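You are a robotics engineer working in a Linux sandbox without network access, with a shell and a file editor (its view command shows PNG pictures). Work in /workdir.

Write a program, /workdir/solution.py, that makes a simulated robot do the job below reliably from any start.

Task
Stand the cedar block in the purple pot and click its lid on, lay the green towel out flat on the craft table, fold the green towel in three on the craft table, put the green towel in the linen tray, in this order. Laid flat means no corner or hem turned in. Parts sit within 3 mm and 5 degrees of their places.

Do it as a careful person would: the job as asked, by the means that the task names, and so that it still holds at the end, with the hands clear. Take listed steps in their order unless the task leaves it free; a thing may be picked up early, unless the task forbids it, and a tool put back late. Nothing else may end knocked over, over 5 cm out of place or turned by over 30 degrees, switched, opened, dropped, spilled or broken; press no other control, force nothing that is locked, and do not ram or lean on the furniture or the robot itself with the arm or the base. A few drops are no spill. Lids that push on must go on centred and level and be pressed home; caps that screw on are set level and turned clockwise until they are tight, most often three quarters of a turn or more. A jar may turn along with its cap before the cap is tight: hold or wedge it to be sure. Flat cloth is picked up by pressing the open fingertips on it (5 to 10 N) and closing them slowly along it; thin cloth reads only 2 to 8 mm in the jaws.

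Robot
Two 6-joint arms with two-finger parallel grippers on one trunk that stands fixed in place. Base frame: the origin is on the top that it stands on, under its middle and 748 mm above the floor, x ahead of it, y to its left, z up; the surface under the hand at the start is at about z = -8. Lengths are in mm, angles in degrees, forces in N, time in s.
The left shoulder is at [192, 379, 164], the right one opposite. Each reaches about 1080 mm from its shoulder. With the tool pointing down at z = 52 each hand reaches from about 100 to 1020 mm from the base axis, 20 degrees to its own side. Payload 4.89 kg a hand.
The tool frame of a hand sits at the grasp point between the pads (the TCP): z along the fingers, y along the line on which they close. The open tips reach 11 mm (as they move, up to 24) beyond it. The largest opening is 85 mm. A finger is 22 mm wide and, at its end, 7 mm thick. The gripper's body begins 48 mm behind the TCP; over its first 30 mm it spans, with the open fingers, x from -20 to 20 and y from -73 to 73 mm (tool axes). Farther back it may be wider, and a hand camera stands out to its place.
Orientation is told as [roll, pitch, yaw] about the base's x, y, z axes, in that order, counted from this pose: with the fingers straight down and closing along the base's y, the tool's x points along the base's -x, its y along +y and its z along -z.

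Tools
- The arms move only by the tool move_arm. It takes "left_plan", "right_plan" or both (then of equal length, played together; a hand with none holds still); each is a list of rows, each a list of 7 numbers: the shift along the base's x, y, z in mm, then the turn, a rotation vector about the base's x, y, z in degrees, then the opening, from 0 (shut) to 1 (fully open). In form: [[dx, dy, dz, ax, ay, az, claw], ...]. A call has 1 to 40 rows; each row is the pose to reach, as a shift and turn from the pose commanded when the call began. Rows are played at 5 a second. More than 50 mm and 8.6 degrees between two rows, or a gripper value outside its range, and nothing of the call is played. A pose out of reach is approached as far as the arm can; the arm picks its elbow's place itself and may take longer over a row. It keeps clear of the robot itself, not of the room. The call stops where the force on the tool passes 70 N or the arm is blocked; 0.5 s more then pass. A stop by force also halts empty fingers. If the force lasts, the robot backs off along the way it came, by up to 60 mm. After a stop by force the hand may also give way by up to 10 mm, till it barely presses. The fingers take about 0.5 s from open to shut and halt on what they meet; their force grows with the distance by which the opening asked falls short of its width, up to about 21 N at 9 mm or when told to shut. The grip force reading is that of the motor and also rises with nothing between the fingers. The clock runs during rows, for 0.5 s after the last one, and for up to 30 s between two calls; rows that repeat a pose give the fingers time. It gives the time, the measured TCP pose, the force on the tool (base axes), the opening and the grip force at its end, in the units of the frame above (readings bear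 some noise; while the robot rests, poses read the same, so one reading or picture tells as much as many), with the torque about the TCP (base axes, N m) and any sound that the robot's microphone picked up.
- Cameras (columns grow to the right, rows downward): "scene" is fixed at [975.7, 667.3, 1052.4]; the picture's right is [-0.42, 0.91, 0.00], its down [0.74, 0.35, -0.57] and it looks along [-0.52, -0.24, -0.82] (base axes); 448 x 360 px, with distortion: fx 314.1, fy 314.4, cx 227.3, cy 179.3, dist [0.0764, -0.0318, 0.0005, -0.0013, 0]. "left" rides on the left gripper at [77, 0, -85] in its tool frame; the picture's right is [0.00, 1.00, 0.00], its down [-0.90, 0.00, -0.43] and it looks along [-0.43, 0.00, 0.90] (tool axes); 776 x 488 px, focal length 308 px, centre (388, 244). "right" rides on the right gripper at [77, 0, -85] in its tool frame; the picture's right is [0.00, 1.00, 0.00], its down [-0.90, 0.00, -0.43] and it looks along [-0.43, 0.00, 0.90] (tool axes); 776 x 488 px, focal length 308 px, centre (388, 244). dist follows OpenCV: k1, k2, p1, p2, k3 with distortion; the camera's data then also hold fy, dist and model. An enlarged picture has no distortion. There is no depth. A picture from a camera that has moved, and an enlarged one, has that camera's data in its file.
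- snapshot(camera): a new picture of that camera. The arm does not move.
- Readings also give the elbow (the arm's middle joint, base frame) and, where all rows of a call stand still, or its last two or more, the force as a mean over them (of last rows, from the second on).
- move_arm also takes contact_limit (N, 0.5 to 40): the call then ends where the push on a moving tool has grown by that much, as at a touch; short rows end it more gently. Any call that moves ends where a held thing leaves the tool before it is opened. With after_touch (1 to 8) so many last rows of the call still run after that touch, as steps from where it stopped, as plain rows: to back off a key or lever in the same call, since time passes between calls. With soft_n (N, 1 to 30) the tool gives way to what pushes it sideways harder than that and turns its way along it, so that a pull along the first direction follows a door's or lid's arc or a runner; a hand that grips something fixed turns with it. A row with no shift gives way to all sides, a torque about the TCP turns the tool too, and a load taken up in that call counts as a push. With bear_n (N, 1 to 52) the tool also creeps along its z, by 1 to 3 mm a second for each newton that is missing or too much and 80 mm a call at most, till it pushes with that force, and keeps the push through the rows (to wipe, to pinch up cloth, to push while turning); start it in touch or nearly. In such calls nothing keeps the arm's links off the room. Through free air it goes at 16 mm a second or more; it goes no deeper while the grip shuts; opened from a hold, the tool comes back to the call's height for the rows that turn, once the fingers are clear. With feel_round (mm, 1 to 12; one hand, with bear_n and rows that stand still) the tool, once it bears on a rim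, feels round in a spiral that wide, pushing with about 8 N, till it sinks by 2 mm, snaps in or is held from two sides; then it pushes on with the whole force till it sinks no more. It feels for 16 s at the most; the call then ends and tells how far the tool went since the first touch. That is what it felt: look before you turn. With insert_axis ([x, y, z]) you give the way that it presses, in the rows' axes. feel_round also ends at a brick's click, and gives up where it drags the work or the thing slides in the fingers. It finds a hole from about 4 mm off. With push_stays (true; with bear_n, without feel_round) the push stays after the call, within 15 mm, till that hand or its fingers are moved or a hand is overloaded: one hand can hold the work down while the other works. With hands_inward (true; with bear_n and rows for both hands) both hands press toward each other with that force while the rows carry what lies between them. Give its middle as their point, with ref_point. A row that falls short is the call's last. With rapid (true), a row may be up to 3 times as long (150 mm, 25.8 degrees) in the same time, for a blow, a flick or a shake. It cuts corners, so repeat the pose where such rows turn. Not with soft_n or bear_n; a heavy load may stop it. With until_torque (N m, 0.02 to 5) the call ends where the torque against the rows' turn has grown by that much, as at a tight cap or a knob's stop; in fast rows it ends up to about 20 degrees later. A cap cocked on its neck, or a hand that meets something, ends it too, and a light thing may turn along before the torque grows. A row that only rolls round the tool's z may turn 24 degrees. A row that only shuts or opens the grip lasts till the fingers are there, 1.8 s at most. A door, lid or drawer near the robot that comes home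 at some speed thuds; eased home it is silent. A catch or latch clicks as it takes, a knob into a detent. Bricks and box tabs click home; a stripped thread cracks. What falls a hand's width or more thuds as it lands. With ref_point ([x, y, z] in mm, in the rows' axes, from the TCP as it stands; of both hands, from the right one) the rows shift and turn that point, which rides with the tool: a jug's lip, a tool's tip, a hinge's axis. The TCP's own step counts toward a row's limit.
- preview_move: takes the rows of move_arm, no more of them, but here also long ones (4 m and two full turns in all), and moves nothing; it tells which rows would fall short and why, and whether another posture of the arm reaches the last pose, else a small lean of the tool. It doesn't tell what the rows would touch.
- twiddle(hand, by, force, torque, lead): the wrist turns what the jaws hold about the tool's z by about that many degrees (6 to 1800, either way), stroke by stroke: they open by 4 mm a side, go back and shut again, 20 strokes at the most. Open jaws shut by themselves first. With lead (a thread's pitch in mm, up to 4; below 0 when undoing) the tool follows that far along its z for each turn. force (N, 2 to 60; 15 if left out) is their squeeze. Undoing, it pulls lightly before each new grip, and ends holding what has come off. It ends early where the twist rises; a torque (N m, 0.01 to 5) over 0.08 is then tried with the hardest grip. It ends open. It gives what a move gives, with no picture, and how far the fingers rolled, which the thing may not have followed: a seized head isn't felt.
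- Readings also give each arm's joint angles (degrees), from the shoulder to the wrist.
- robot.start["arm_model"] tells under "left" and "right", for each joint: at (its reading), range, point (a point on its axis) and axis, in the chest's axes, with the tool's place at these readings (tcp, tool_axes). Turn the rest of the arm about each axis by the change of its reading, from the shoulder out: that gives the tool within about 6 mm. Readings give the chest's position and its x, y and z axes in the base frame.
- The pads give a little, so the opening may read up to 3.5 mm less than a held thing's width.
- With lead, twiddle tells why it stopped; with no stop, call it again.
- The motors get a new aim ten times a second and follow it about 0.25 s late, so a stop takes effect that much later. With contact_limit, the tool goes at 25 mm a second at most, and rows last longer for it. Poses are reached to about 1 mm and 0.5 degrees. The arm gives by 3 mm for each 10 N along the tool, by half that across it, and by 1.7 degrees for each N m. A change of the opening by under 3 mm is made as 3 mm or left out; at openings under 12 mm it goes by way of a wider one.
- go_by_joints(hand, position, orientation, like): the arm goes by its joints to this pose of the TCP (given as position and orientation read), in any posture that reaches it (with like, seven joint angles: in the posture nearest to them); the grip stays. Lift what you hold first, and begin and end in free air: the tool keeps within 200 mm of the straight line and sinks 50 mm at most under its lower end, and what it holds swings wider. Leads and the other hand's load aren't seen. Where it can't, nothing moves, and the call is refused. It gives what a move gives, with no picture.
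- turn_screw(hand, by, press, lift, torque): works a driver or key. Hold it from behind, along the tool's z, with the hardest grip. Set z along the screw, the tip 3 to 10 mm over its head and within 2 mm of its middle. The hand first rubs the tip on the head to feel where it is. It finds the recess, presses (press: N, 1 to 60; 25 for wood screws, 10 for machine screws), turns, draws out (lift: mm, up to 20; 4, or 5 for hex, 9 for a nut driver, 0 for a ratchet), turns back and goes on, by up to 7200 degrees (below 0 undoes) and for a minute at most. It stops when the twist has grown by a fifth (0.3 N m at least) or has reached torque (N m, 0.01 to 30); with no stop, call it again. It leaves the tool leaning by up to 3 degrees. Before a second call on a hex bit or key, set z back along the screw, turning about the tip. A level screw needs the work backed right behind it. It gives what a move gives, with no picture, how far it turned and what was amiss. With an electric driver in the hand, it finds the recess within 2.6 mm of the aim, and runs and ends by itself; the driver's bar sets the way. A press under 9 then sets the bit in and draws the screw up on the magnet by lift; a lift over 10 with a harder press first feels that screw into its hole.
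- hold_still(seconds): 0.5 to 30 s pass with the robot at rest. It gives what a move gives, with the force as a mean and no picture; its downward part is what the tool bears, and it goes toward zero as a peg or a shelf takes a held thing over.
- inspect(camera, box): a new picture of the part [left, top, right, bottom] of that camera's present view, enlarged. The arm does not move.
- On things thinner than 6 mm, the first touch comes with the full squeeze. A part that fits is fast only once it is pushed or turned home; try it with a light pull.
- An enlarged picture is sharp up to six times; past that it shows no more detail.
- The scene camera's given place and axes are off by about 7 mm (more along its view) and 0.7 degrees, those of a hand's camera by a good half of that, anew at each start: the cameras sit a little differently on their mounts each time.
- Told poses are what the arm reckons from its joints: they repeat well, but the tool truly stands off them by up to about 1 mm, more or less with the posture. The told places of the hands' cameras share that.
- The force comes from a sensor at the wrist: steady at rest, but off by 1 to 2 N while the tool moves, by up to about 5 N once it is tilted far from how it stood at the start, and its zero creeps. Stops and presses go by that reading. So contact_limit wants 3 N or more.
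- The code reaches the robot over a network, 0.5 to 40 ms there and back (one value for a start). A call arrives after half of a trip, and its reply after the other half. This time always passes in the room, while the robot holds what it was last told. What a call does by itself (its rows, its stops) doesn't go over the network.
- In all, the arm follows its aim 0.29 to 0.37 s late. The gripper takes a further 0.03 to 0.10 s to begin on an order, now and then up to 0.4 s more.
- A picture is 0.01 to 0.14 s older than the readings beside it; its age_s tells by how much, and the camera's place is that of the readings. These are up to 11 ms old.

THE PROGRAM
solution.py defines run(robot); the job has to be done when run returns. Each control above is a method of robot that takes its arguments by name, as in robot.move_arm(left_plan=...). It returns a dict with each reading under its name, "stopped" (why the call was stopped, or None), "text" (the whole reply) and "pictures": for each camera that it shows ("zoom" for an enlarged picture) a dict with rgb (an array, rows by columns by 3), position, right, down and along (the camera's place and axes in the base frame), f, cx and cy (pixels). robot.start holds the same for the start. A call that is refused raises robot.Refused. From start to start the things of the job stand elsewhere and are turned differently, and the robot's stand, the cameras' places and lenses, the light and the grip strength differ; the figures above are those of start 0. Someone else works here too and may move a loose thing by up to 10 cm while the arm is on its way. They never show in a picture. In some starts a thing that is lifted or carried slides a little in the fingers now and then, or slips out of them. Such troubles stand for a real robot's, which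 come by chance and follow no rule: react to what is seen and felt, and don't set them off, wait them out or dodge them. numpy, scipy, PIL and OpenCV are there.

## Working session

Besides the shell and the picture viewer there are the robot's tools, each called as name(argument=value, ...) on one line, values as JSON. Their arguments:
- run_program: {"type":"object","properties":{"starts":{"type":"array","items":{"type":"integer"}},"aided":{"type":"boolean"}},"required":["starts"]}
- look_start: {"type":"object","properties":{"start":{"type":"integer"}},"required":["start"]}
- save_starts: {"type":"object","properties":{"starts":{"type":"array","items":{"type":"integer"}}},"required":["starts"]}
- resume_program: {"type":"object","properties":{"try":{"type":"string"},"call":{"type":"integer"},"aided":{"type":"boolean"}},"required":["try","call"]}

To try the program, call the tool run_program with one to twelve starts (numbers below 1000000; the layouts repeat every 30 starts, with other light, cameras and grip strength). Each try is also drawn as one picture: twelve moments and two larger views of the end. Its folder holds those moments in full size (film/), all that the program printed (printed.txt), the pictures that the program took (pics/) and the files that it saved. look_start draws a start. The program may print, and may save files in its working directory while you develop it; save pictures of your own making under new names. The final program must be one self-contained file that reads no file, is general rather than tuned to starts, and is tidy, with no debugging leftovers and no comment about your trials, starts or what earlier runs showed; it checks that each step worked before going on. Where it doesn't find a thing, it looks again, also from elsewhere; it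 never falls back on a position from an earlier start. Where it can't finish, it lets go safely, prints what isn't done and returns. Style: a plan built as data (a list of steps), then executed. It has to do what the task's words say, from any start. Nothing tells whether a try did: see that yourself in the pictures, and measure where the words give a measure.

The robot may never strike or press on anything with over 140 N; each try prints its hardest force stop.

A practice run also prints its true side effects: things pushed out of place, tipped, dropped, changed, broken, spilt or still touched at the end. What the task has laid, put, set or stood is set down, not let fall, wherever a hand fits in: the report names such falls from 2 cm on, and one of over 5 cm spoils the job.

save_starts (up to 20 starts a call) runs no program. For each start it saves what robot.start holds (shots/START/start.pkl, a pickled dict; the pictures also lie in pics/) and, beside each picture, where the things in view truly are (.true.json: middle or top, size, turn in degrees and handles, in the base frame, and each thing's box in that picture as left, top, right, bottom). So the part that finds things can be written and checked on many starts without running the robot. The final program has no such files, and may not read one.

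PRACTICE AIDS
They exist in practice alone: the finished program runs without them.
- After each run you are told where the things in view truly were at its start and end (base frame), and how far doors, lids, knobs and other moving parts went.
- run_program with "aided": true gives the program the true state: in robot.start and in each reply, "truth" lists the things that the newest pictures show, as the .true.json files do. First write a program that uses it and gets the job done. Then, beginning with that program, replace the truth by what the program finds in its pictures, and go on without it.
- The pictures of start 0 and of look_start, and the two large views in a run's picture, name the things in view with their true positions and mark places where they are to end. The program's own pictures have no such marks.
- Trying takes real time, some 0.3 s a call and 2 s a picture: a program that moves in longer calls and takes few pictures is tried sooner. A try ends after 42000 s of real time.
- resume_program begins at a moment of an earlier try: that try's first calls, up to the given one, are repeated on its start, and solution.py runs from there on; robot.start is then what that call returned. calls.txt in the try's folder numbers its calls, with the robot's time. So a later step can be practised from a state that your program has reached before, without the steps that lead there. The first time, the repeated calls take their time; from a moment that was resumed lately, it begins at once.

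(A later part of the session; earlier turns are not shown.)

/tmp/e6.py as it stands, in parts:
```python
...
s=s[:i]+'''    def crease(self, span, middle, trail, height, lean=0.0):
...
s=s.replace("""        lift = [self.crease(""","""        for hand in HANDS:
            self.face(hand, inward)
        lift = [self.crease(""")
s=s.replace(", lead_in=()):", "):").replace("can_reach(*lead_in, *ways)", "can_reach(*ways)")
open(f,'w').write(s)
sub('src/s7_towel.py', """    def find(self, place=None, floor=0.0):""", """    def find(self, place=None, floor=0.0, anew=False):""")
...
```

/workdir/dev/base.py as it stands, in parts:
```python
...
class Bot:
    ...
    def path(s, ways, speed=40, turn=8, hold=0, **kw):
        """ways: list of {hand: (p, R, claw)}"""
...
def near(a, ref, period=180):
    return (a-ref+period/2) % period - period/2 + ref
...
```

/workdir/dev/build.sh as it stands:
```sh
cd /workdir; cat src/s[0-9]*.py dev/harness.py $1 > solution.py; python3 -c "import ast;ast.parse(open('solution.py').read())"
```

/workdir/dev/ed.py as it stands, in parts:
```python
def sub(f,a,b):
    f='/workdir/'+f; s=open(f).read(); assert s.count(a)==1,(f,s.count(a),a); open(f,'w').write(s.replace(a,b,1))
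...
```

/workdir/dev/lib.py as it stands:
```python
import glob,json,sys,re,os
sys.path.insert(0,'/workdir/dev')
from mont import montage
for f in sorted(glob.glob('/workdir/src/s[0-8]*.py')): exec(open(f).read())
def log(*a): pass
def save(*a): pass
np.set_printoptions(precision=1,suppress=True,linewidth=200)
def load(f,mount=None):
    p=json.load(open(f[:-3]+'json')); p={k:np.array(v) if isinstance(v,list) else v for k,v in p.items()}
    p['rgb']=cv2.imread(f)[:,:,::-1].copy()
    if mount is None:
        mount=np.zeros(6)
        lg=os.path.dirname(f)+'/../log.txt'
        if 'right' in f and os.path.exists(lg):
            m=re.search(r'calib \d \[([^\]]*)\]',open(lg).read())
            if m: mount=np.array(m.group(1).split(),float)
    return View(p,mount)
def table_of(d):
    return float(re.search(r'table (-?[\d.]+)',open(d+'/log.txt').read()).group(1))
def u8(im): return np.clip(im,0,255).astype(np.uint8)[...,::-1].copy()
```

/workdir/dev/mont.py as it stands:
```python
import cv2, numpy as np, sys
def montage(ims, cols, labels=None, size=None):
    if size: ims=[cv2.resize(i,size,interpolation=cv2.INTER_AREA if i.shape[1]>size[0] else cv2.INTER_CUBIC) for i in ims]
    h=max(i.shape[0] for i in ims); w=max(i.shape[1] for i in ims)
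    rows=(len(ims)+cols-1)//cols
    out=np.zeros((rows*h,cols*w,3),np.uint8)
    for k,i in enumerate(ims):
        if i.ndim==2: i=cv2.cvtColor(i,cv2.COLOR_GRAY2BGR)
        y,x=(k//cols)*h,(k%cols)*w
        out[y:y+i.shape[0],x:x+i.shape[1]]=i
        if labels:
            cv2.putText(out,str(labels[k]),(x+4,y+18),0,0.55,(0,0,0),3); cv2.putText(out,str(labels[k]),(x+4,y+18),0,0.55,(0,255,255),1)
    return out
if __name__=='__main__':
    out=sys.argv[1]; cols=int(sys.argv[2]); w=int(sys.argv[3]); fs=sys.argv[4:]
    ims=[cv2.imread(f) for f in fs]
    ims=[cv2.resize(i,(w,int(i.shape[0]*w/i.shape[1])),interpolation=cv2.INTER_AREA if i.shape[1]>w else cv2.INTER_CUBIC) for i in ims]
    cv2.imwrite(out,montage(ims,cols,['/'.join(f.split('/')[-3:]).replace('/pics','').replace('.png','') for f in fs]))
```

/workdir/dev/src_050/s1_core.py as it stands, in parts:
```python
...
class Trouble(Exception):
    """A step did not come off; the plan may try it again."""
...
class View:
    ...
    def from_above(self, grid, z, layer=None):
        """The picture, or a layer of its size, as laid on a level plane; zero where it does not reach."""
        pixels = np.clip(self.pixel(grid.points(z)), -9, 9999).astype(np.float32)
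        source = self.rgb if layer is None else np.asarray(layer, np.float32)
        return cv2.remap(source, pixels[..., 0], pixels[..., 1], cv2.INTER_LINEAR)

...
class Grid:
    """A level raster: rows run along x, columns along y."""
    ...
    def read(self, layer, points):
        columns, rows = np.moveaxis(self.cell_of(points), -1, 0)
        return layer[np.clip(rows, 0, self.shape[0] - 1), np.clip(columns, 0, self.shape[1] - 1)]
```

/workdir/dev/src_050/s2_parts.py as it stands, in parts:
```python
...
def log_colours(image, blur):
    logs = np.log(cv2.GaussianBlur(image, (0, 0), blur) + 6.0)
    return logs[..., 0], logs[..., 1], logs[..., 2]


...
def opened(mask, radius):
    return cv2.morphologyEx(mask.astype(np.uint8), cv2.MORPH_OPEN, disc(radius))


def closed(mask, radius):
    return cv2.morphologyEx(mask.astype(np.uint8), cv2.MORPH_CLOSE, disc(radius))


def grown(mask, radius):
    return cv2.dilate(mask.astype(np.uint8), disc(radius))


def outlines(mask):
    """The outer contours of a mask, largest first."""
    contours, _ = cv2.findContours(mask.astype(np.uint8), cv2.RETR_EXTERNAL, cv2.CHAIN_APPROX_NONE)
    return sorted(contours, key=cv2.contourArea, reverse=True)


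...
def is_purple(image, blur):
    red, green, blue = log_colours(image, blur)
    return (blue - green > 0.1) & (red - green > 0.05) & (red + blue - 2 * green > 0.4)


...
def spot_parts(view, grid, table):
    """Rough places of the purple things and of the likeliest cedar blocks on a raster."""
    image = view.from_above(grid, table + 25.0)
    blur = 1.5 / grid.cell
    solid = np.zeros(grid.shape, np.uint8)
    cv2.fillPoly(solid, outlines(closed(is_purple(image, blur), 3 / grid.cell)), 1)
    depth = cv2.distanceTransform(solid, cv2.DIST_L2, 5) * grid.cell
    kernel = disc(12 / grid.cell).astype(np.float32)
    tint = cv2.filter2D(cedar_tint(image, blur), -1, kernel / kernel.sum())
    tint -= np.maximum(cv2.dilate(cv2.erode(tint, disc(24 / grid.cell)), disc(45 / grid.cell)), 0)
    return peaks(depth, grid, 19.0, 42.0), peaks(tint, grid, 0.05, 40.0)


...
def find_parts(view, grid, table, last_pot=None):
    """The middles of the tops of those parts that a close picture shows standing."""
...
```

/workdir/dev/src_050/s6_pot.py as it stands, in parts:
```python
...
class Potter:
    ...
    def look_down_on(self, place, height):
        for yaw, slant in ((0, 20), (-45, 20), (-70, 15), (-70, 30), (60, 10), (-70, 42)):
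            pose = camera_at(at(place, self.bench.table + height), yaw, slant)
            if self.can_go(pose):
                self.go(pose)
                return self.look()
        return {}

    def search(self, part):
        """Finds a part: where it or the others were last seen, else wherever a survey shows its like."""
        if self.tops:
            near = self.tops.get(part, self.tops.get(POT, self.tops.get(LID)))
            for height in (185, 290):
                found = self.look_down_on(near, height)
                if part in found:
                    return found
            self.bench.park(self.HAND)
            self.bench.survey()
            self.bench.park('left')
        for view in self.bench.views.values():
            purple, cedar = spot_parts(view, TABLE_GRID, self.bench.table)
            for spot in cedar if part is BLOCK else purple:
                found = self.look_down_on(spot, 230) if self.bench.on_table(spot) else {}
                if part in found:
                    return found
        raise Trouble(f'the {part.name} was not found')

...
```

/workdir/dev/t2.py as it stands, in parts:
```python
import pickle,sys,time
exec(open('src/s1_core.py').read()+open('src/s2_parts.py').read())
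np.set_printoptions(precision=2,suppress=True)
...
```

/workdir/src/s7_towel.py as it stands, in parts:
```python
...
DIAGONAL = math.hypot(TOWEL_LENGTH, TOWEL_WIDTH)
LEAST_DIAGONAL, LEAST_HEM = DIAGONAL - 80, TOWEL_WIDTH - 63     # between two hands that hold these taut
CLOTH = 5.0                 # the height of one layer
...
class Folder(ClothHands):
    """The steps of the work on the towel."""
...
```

run_program(starts=[310,312,316,313,330,321], aided=true)

```text
start 310: the program ran to its end; ended at 244 s after 118 calls; force stops 0; side effects: none; picture: runs/055_start310/film.png
truly, at the start (base frame, mm): moth guard pot middle [288.0, 413.0, 13.0], turned -108.0 degrees; cedar block middle [290.0, 510.0, 15.0], turned -132.0 degrees; vented lid middle [261.0, 332.0, 12.0], turned -108.0 degrees; green towel middle [356.0, 133.0, 17.0], its own corners [[288.0, 101.0, -3.0], [323.0, 28.0, -3.0], [442.0, 1.0, 15.0], [495.0, 283.0, 7.0]], 34% lying open; craft table top [351.0, 90.0, -6.0], turned -91.0 degrees; linen top [339.0, -274.0, 0.0], turned -95.0 degrees; linen tray middle [339.0, -274.0, 12.0], turned -95.0 degrees; sock organiser middle [566.0, 86.0, -117.0], turned -91.0 degrees; long divider middle [561.0, -205.0, -121.0], turned -1.0 degrees
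truly, at the end (base frame, mm): moth guard pot middle [288.0, 413.0, 13.0], turned -108.0 degrees; cedar block middle [290.0, 510.0, 15.0], turned -132.0 degrees; vented lid middle [261.0, 332.0, 12.0], turned -108.0 degrees; green towel middle [437.0, 87.0, -3.0], its own corners [[683.0, -63.0, -3.0], [688.0, 222.0, -3.0], [194.0, 241.0, -3.0], [191.0, -53.0, 9.0]], 100% lying open; craft table top [351.0, 90.0, -6.0], turned -91.0 degrees; linen top [339.0, -274.0, 0.0], turned -95.0 degrees; small yellow t-shirt middle [647.0, 524.0, 26.0], its own corners (two of the hem, then the upper outer ends) [[568.0, 521.0, -4.0], [641.0, 527.0, -4.0], [695.0, 424.0, -5.0], [594.0, 602.0, -5.0]], the middle of its top edge [731.0, 499.0, -1.0], 21% lying open; little grey board middle [288.0, 413.0, 0.0], turned -108.0 degrees
truly, parts that move: bead organiser red lid turns from 0 (shut) to 110 (open) degrees: -0 at the start, -0 to -0 on the way, -0 at the end
[]

start 312: the program ran to its end; ended at 276 s after 134 calls; force stops 0; side effects: none; picture: runs/055_start312/film.png
truly, at the start (base frame, mm): moth guard pot middle [307.0, 386.0, 16.0], turned -93.0 degrees; cedar block middle [296.0, 493.0, 18.0], turned -146.0 degrees; vented lid middle [307.0, 309.0, 14.0], turned -89.0 degrees; green towel middle [394.0, 147.0, 20.0], its own corners [[322.0, 124.0, -1.0], [348.0, 46.0, -1.0], [443.0, 12.0, 14.0], [557.0, 271.0, 12.0]], 33% lying open; craft table top [355.0, 74.0, -3.0], turned -95.0 degrees; linen top [387.0, -296.0, 3.0], turned -106.0 degrees; linen tray middle [387.0, -296.0, 14.0], turned -106.0 degrees; sock organiser middle [569.0, 54.0, -114.0], turned -95.0 degrees; beige project tray middle [569.0, 54.0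, -130.0], turned -95.0 degrees
truly, at the end (base frame, mm): moth guard pot middle [307.0, 386.0, 16.0], turned -93.0 degrees; cedar block middle [296.0, 493.0, 18.0], turned -146.0 degrees; vented lid middle [307.0, 309.0, 14.0], turned -89.0 degrees; green towel middle [433.0, 91.0, -1.0], its own corners [[686.0, 221.0, 7.0], [669.0, -65.0, -1.0], [178.0, -44.0, -1.0], [196.0, 249.0, -1.0]], 100% lying open; craft table top [355.0, 74.0, -3.0], turned -95.0 degrees; linen top [387.0, -296.0, 3.0], turned -106.0 degrees; small yellow t-shirt middle [682.0, 485.0, 28.0], its own corners (two of the hem, then the upper outer ends) [[603.0, 488.0, -2.0], [675.0, 490.0, -2.0], [722.0, 382.0, -2.0], [634.0, 567.0, -2.0]], the middle of its top edge [763.0, 455.0, 2.0], 21% lying open; little grey board middle [306.0, 394.0, 2.0], turned -89.0 degrees
truly, parts that move: bead organiser red lid turns from 0 (shut) to 110 (open) degrees: -0 at the start, -0 to -0 on the way, -0 at the end; bead organiser orange lid turns from 0 (shut) to 110 (open) degrees: -0 at the start, -0 to -0 on the way, -0 at the end; bead organiser yellow lid turns from 0 (shut) to 110 (open) degrees: -0 at the start, -0 to -0 on the way, -0 at the end
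[]

start 316: the program ran to its end; ended at 274 s after 136 calls; force stops 0; side effects: none; picture: runs/055_start316/film.png
truly, at the start (base frame, mm): moth guard pot middle [273.0, 333.0, 11.0], turned -99.0 degrees; cedar block middle [286.0, 411.0, 13.0], turned -99.0 degrees; vented lid middle [260.0, 249.0, 10.0], turned -99.0 degrees; green towel middle [416.0, 45.0, 14.0], its own corners [[347.0, 15.0, -5.0], [378.0, -60.0, -5.0], [470.0, -84.0, 14.0], [566.0, 178.0, 10.0]], 32% lying open; craft table top [350.0, 6.0, -8.0], turned -90.0 degrees; linen top [383.0, -319.0, -2.0], turned -96.0 degrees; small yellow t-shirt middle [641.0, 443.0, 24.0], its own corners (two of the hem, then the upper outer ends) [[562.0, 439.0, -6.0], [634.0, 447.0, -6.0], [690.0, 344.0, -7.0], [587.0, 520.0, -7.0]], the middle of its top edge [725.0, 420.0, -3.0], 21% lying open; linen tray middle [383.0, -319.0, 10.0], turned -96.0 degrees; little grey board middle [273.0, 333.0, -2.0], turned -99.0 degrees
truly, at the end (base frame, mm): moth guard pot middle [273.0, 333.0, 11.0], turned -99.0 degrees; cedar block middle [286.0, 411.0, 13.0], turned -99.0 degrees; vented lid middle [260.0, 249.0, 10.0], turned -99.0 degrees; green towel middle [420.0, 29.0, -5.0], its own corners [[673.0, 161.0, 6.0], [660.0, -125.0, -5.0], [167.0, -107.0, -2.0], [184.0, 186.0, -2.0]], 100% lying open; craft table top [350.0, 6.0, -8.0], turned -90.0 degrees; linen top [383.0, -319.0, -2.0], turned -96.0 degrees; small yellow t-shirt middle [641.0, 443.0, 24.0], its own corners (two of the hem, then the upper outer ends) [[562.0, 439.0, -6.0], [634.0, 447.0, -6.0], [690.0, 344.0, -7.0], [587.0, 520.0, -7.0]], the middle of its top edge [725.0, 420.0, -3.0], 21%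 lying open
truly, parts that move: bead organiser red lid turns from 0 (shut) to 110 (open) degrees: -0 at the start, -0 to -0 on the way, -0 at the end; bead organiser orange lid turns from 0 (shut) to 110 (open) degrees: -0 at the start, -0 to -0 on the way, -0 at the end; bead organiser yellow lid turns from 0 (shut) to 110 (open) degrees: -0 at the start, -0 to -0 on the way, -0 at the end
[]

start 313: the program ran to its end; ended at 389 s after 190 calls; force stops 0; side effects: none; picture: runs/055_start313/film.png
truly, at the start (base frame, mm): moth guard pot middle [233.0, 211.0, 15.0], turned -88.0 degrees; cedar block middle [211.0, 302.0, 17.0], turned 40.0 degrees; vented lid middle [236.0, 126.0, 13.0], turned -88.0 degrees; green towel middle [406.0, -61.0, 17.0], its own corners [[341.0, -102.0, -1.0], [388.0, -170.0, -1.0], [510.0, -174.0, 24.0], [518.0, 110.0, 11.0]], 33% lying open; craft table top [324.0, -99.0, -4.0], turned -86.0 degrees; linen top [509.0, -430.0, 2.0], turned -93.0 degrees; small yellow t-shirt middle [576.0, 361.0, 27.0], its own corners (two of the hem, then the upper outer ends) [[498.0, 351.0, -3.0], [569.0, 365.0, -3.0], [633.0, 267.0, -3.0], [516.0, 434.0, -3.0]], the middle of its top edge [662.0, 345.0, 1.0], 21% lying open; linen tray middle [509.0, -430.0, 13.0], turned -93.0 degrees; bead organiser red lid middle [777.0, 396.0, 41.0], turned to -0.0 degrees (shut 0.0, open 110.0); bead organiser orange lid middle [817.0, 399.0, 41.0], turned to -0.0 degrees (shut 0.0, open 110.0); little grey board middle [233.0, 211.0, 1.0], turned -88.0 degrees
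truly, at the end (base frame, mm): moth guard pot middle [233.0, 211.0, 15.0], turned -88.0 degrees; cedar block middle [211.0, 302.0, 17.0], turned 40.0 degrees; vented lid middle [236.0, 126.0, 13.0], turned -88.0 degrees; green towel middle [419.0, -94.0, -1.0], its own corners [[666.0, -241.0, -1.0], [668.0, 43.0, -1.0], [173.0, 58.0, 1.0], [175.0, -235.0, 12.0]], 100% lying open; craft table top [324.0, -99.0, -4.0], turned -86.0 degrees; linen top [509.0, -430.0, 2.0], turned -93.0 degrees; small yellow t-shirt middle [576.0, 361.0, 27.0], its own corners (two of the hem, then the upper outer ends) [[498.0, 351.0, -3.0], [569.0, 365.0, -3.0], [633.0, 267.0, -3.0], [516.0, 434.0, -3.0]], the middle of its top edge [662.0, 345.0, 1.0], 21% lying open
truly, parts that move: bead organiser red lid turns from 0 (shut) to 110 (open) degrees: -0 at the start, -0 to -0 on the way, -0 at the end; bead organiser orange lid turns from 0 (shut) to 110 (open) degrees: -0 at the start, -0 to -0 on the way, -0 at the end; bead organiser yellow lid turns from 0 (shut) to 110 (open) degrees: -0 at the start, -0 to -0 on the way, -0 at the end; bead organiser green lid turns from 0 (shut) to 110 (open) degrees: -0 at the start, -0 to -0 on the way, -0 at the end; bead organiser blue lid turns from 0 (shut) to 110 (open) degrees: -0 at the start, -0 to -0 on the way, -0 at the end
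[]

start 330: the program ran to its end; ended at 376 s after 180 calls; force stops 0; side effects: none; picture: runs/055_start330/film.png
truly, at the start (base frame, mm): moth guard pot middle [304.0, 341.0, 13.0], turned -100.0 degrees; cedar block middle [297.0, 432.0, 15.0], turned 81.0 degrees; vented lid middle [289.0, 257.0, 12.0], turned -100.0 degrees; green towel middle [413.0, 57.0, 16.0], its own corners [[349.0, 12.0, -3.0], [403.0, -55.0, -3.0], [434.0, -18.0, 1.0], [513.0, 234.0, 7.0]], 28% lying open; linen top [349.0, -316.0, 0.0], turned -104.0 degrees; linen tray middle [349.0, -316.0, 12.0], turned -104.0 degrees; sock organiser middle [551.0, 0.0, -117.0], turned -96.0 degrees
truly, at the end (base frame, mm): moth guard pot middle [304.0, 341.0, 13.0], turned -100.0 degrees; cedar block middle [297.0, 432.0, 15.0], turned 81.0 degrees; vented lid middle [289.0, 257.0, 12.0], turned -100.0 degrees; green towel middle [425.0, 38.0, -3.0], its own corners [[181.0, -112.0, -3.0], [179.0, 184.0, -3.0], [671.0, 188.0, -1.0], [675.0, -103.0, 0.0]], 100% lying open; craft table top [337.0, 22.0, -6.0], turned -96.0 degrees; linen top [349.0, -316.0, 0.0], turned -104.0 degrees; small yellow t-shirt middle [669.0, 430.0, 26.0], its own corners (two of the hem, then the upper outer ends) [[590.0, 433.0, -5.0], [663.0, 434.0, -5.0], [708.0, 326.0, -5.0], [623.0, 512.0, -5.0]], the middle of its top edge [750.0, 398.0, -1.0], 21% lying open; little grey board middle [304.0, 341.0, 0.0], turned -100.0 degrees
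truly, parts that move: bead organiser red lid turns from 0 (shut) to 110 (open) degrees: -0 at the start, -0 to -0 on the way, -0 at the end; bead organiser orange lid turns from 0 (shut) to 110 (open) degrees: -0 at the start, -0 to -0 on the way, -0 at the end; bead organiser yellow lid turns from 0 (shut) to 110 (open) degrees: -0 at the start, -0 to -0 on the way, -0 at the end; bead organiser green lid turns from 0 (shut) to 110 (open) degrees: -0 at the start, -0 to -0 on the way, -0 at the end
lay the towel out flat: what was held slipped from the fingers
[]

start 321: the program ran to its end; ended at 243 s after 120 calls; force stops 0; side effects: none; picture: runs/055_start321/film.png
truly, at the start (base frame, mm): moth guard pot middle [279.0, 214.0, 11.0], turned -86.0 degrees; cedar block middle [249.0, 296.0, 13.0], turned 117.0 degrees; vented lid middle [286.0, 129.0, 9.0], turned -86.0 degrees; green towel middle [329.0, -60.0, 16.0], its own corners [[263.0, -104.0, -5.0], [320.0, -171.0, -5.0], [355.0, -167.0, -5.0], [427.0, 101.0, 29.0]], 25% lying open; linen top [356.0, -471.0, -2.0], turned -87.0 degrees; small yellow t-shirt middle [609.0, 321.0, 24.0], its own corners (two of the hem, then the upper outer ends) [[529.0, 320.0, -7.0], [602.0, 325.0, -7.0], [654.0, 221.0, -7.0], [557.0, 400.0, -7.0]], the middle of its top edge [692.0, 296.0, -3.0], 21% lying open; bead organiser red lid middle [812.0, 333.0, 38.0], turned to -0.0 degrees (shut 0.0, open 110.0); pink sock roll middle [652.0, 140.0, -114.0], turned 108.0 degrees; white sock roll middle [655.0, 225.0, -114.0], turned 155.0 degrees; blue sock roll middle [649.0, 55.0, -114.0], turned 61.0 degrees; bead organiser orange lid middle [852.0, 332.0, 38.0], turned to -0.0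 degrees (shut 0.0, open 110.0); little grey board middle [279.0, 214.0, -3.0], turned -86.0 degrees; bead organiser yellow lid middle [891.0, 330.0, 38.0], turned to -0.0 degrees (shut 0.0, open 110.0); linen tray middle [356.0, -471.0, 9.0], turned -87.0 degrees; bead organiser middle [911.0, 331.0, 24.0], turned -2.0 degrees; bead organiser green lid middle [931.0, 329.0, 38.0], turned to -0.0 degrees (shut 0.0, open 110.0)
truly, at the end (base frame, mm): moth guard pot middle [279.0, 214.0, 11.0], turned -86.0 degrees; cedar block middle [249.0, 296.0, 13.0], turned 117.0 degrees; vented lid middle [286.0, 129.0, 9.0], turned -86.0 degrees; green towel middle [412.0, -103.0, -5.0], its own corners [[660.0, -252.0, -5.0], [659.0, 33.0, 3.0], [165.0, 48.0, -5.0], [165.0, -250.0, 3.0]], 100% lying open; craft table top [305.0, -108.0, -8.0], turned -92.0 degrees; linen top [356.0, -471.0, -2.0], turned -87.0 degrees; small yellow t-shirt middle [609.0, 321.0, 24.0], its own corners (two of the hem, then the upper outer ends) [[529.0, 320.0, -7.0], [602.0, 325.0, -7.0], [654.0, 221.0, -7.0], [557.0, 400.0, -7.0]], the middle of its top edge [692.0, 296.0, -3.0], 21% lying open; little grey board middle [279.0, 214.0, -3.0], turned -86.0 degrees
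truly, parts that move: bead organiser red lid turns from 0 (shut) to 110 (open) degrees: -0 at the start, -0 to -0 on the way, -0 at the end; bead organiser orange lid turns from 0 (shut) to 110 (open) degrees: -0 at the start, -0 to -0 on the way, -0 at the end; bead organiser yellow lid turns from 0 (shut) to 110 (open) degrees: -0 at the start, -0 to -0 on the way, -0 at the end; bead organiser green lid turns from 0 (shut) to 110 (open) degrees: -0 at the start, -0 to -0 on the way, -0 at the end
[]
```

```bash
cd /workdir; sh dev/sum.sh 055
```

```text
== 310 [434. 80.], [1. 0.]
   [0.34] p7.9 |LAY [0.29] p4.3 p3.6 s564 p3.6 s245 [0.99] f12 p4.9/6.5 [1.00] f9
== 312 [434. 80.], [1. 0.]
   [0.33] p9.2 |LAY [0.35] p5.5 p3.9 s573 p5.3 s228 s233 p3.9 s571 p3.9 s255 [1.00] f7
== 313 [ 418. -100.], [1. 0.]
   [0.33] p8.8 |LAY [0.27] p4.4 p2.9 s533 p4.7 s236 s239 [0.76] p4.4 p6.0 s568 p3.9 s571 p5.7 s240 [1.00] f9 p5.7/5.7 [1.00] f9
== 316 [434. 20.], [1. 0.]
   [0.32] p7.2 |LAY [0.33] p8.0 p2.8 s536 p6.0 s228 s234 p7.2 s572 p4.8 s265 [1.00] f8
== 321 [ 410. -110.], [1. 0.]
   [0.25] p10.8 |LAY [0.30] p8.0 p4.4 s571 p2.8 s252 [1.00] f13 p4.4/6.4 [1.00] f7
== 330 [426. 40.], [1. 0.]
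   [0.28] p11.2 |LAY [0.30] p6.0 p6.9 s405 s412 
   !#86 lay the towel out flat what was held slipped from the fingers
   |LAY [0.34] p2.8 p6.4 s461 s470 s476 p4.3 s573 p4.1 s280 [1.00] f9 p6.4/5.6 [1.00] f6
```

```bash
cd /workdir; sed -i 's/TOWEL_WIDTH - 63 /TOWEL_WIDTH - 58 /' src/s7_towel.py; grep -H "slipped" runs/*/printed.txt | cut -c6-140; echo; grep -l "calib" runs/*/log.txt | wc -l; grep -h "moved cedar\|moved vented" runs/*/log.txt | awk '$NF>8' | head -20; grep -c "putting back" runs/*/log.txt | grep -v ":0"
```

```text
015_start130/printed.txt:what was held slipped from the fingers
017_start151/printed.txt:what was held slipped from the fingers
017_start152/printed.txt:the towel slipped from the fingers
020_start130/printed.txt:stand the cedar block in the pot: what was held slipped from the fingers
020_start155/printed.txt:lay the towel out flat: what was held slipped from the fingers
020_start155/printed.txt:while letting go: what was held slipped from the fingers
020_start155/printed.txt:while letting go: what was held slipped from the fingers
020_start155/printed.txt:while letting go: what was held slipped from the fingers
020_start155/printed.txt:lay the towel out flat: what was held slipped from the fingers
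020_start155/printed.txt:while letting go: the towel slipped from the fingers
020_start156/printed.txt:stand the cedar block in the pot: what was held slipped from the fingers
020_start158/printed.txt:while letting go: what was held slipped from the fingers
028_start168/printed.txt:while letting go: what was held slipped from the fingers
050_start400/printed.txt:lay the towel out flat: the towel slipped from the fingers
050_start406/printed.txt:stand the cedar block in the pot: what was held slipped from the fingers
055_start330/printed.txt:lay the towel out flat: what was held slipped from the fingers

73
46    moved cedar block [309.0, 258.0, 18.0] [308.0, 258.0, 15.0] 0 tcp [307.6 257.9  82.3]
60    moved vented lid [278.0, 163.0, 46.0] [308.0, 257.0, 47.0] 0 tcp [307.9 257.3  66. ]
82    moved vented lid [308.0, 258.0, 32.0] [309.0, 258.0, 27.0] 0 tcp [308.  258.   94.5]
44    moved cedar block [267.0, 192.0, 21.0] [265.0, 190.0, 18.0] 0 tcp [266.8 192.8  84.5]
46    moved cedar block [288.0, 414.0, 24.0] [288.0, 413.0, 18.0] 0 tcp [288.1 412.8  87. ]
55    moved cedar block [285.0, 209.0, 22.0] [283.0, 209.0, 18.0] 0 tcp [283.9 209.3  85.2]
67    moved vented lid [245.0, 127.0, 11.0] [245.0, 127.0, 50.0] 0 tcp [244.5 127.1  69. ]
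35    moved cedar block [291.0, 499.0, 20.0] [291.0, 499.0, 52.0] 0 tcp [291.1 499.8  80.1]
44    moved cedar block [277.0, 421.0, 33.0] [270.0, 417.0, 24.0] 0 tcp [276.4 421.1  98. ]
74    moved vented lid [283.0, 335.0, 33.0] [284.0, 336.0, 27.0] 0 tcp [283.2 336.   95.4]
#77 t80 w71       moved cedar block [287. 413.  54.] [ 44. 540.   9.] 90
#79 t80 w72       moved cedar block [ 44. 540.   9.] [ 38. 539.   9.] 90
#80 t82 w73       moved cedar block [ 38. 539.   9.] [-13. 528.   9.] 90
#95 t86 w78       moved cedar block [273. 422.  55.] [242. 394.  22.] 9
#161 t231 w544       moved cedar block [216. 289.  24.] [214. 289.  50.] 13
#161 t231 w544       moved vented lid [216. 289.  36.] [214. 291.  61.] 13
runs/020_start153/log.txt:1
runs/028_start163/log.txt:1
runs/028_start165/log.txt:2
runs/048_start209/log.txt:8
runs/048_start343/log.txt:20
```

```bash
cd /workdir; python3 - <<'EOF'
exec(open('/workdir/dev/lib.py').read())
ims=[];lab=[]
for f in sorted(glob.glob('runs/050_start406/pics/*right.png'))[8:22]:
    v=load(f); g=Grid((200,200),(360,470),1.0); ims.append(u8(v.from_above(g,30))); lab.append(os.path.basename(f)[:5])
cv2.imwrite('/workdir/view/a.png',montage(ims,5,lab))
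EOF
```

```text
(no output)
```

View /workdir/view/a.png

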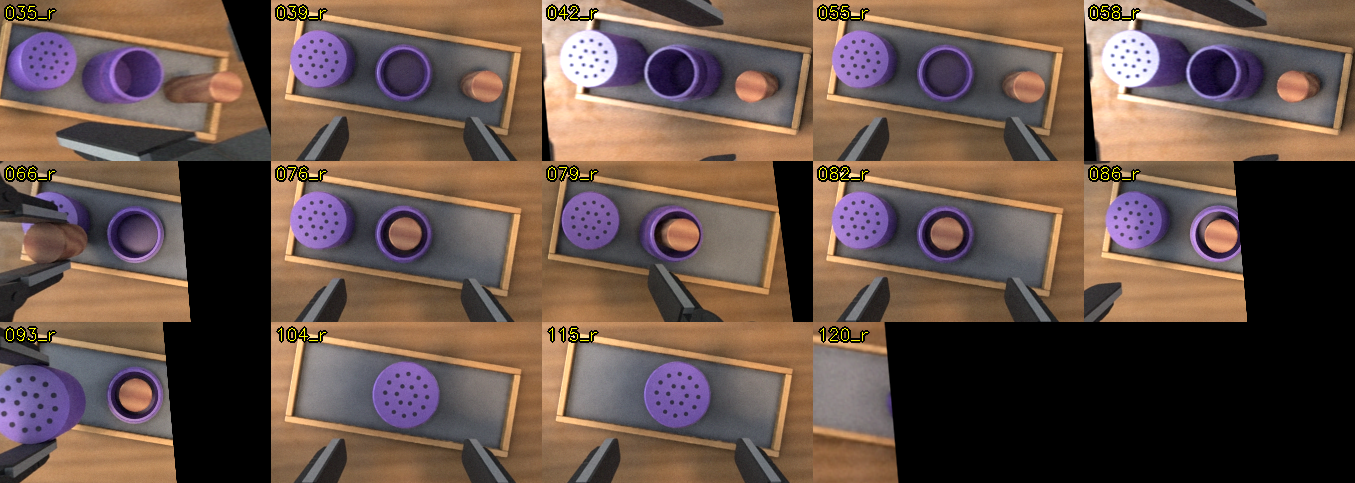

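```bash
cd /workdir; cat > /tmp/e.py <<'EOF'
exec(open('/workdir/dev/ed.py').read())
sub('src/s6_pot.py','''            for height in (185, 290):
                found = self.look_down_on(near, height)
''','''            for aside, height in (((0, 0), 185), ((0, -50), 290), ((80, -30), 200)):      # a glare passes from aside
                found = self.look_down_on(near[:2] + aside, height)
''')
sub('src/s2_parts.py','''    solid = np.zeros(grid.shape, np.uint8)
    cv2.fillPoly(solid, outlines(closed(is_purple(image, blur), 3 / grid.cell)), 1)
''','''    purple, (red, green, blue) = is_purple(image, blur), log_colours(image, blur)
    sheen = (green > 4.9) & (blue > green + 0.04) & (red > green - 0.06) & grown(opened(purple, 2), 55 / grid.cell).astype(bool)
    solid = np.zeros(grid.shape, np.uint8)
    cv2.fillPoly(solid, outlines(closed(purple | sheen, 3 / grid.cell)), 1)
''')
EOF
python3 /tmp/e.py; cat > dev/r6.py <<'EOF'
exec(open('dev/lib.py').read())
import random
G={}
for f in sorted(glob.glob('/workdir/dev/src_050/s[0-8]*.py')): exec(open(f).read(),G)
G['log']=log
F=[('runs/050_start406/pics/042_right.png',-3.)]
A=[]
for d in sorted(glob.glob('runs/0[2-9]*')):
    if not os.path.exists(d+'/log.txt') or 'calib' not in open(d+'/log.txt').read(): continue
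    t=table_of(d)
    for f in sorted(glob.glob(d+'/pics/*right.png')):
        p=json.load(open(f[:-3]+'json'))
        if p['position'][2]<290: A.append((f,t))
random.seed(2); random.shuffle(A)
from multiprocessing import Pool
def job(ft):
    f,t=ft
    v=load(f); reach=1.3*(v.origin[2]-t); g=Grid(v.origin-reach,v.origin+reach,1.5)
    a={k.name:x for k,x in G['find_parts'](v,g,t).items()}; b={k.name:x for k,x in find_parts(v,g,t).items()}
    if set(a)!=set(b) or any(np.linalg.norm(a[k]-b[k])>0.15 for k in a) or '406' in f: return f"{f[5:]} lost {set(a)-set(b)} gained {[(k,b[k]) for k in set(b)-set(a)]} {[(k,a[k]-b[k]) for k in a if k in b and np.linalg.norm(a[k]-b[k])>0.15]}"
for r in map(job,F+A[:600]):
    if r: print(r)
EOF
time python3 dev/r6.py
```

```text
050_start406/pics/042_right.png lost set() gained [] []
048_start343/pics/073_right.png lost set() gained [('lid', array([235.8, 126.1,  23.6]))] []
037_start175/pics/062_right.png lost set() gained [('lid', array([270.3, 233. ,  27.7]))] []
048_start343/pics/466_right.png lost set() gained [('lid', array([240.5, 121.8,  43.1]))] []
048_start343/pics/487_right.png lost set() gained [('lid', array([241. , 121.9,  43.1]))] []
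048_start343/pics/378_right.png lost set() gained [('lid', array([240.9, 122.8,  43.1]))] []
049_start343/pics/073_right.png lost set() gained [('lid', array([235.5, 125.7,  23.6]))] []
028_start165/pics/062_right.png lost set() gained [('lid', array([280.7, 197.3,  22.8]))] []
048_start209/pics/031_right.png lost set() gained [('lid', array([290.5, 261.3,  23.7]))] []
real	1m48.437s
user	1m44.371s
sys	0m3.429s
```

```bash
cd /workdir; python3 - <<'EOF'
exec(open('/workdir/dev/lib.py').read())
v=load('runs/050_start406/pics/042_right.png'); t=-3; reach=1.3*(v.origin[2]-t); g=Grid(v.origin-reach,v.origin+reach,1.5)
print(spot_parts(v,g,t)[0], {k.name:x for k,x in find_parts(v,g,t).items()}, v.exposure, g.read(v.from_above(g,26),np.array([260,250])))
EOF
cat > dev/xt.py <<'EOF'

TRIES_PER_STEP = 4
_ci = Folder.carry_into
def _carry_into(self, *a):
    _ci(self, *a)
    if not _S.get('once'):
        _S['once'] = 1
        raise Trouble('forced for the test')
Folder.carry_into = _carry_into
EOF
sh dev/build.sh dev/xt.py
```

```text
[array([271.5, 328.5]), array([259.5, 265.5])] {'pot': array([272.2, 327.5,  29. ]), 'lid': array([257.6, 239.3,  26. ]), 'cedar block': array([285.9, 410.3,  33. ])} [0.6 0.6 0.6] [232.3 227.8 282.8]
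```

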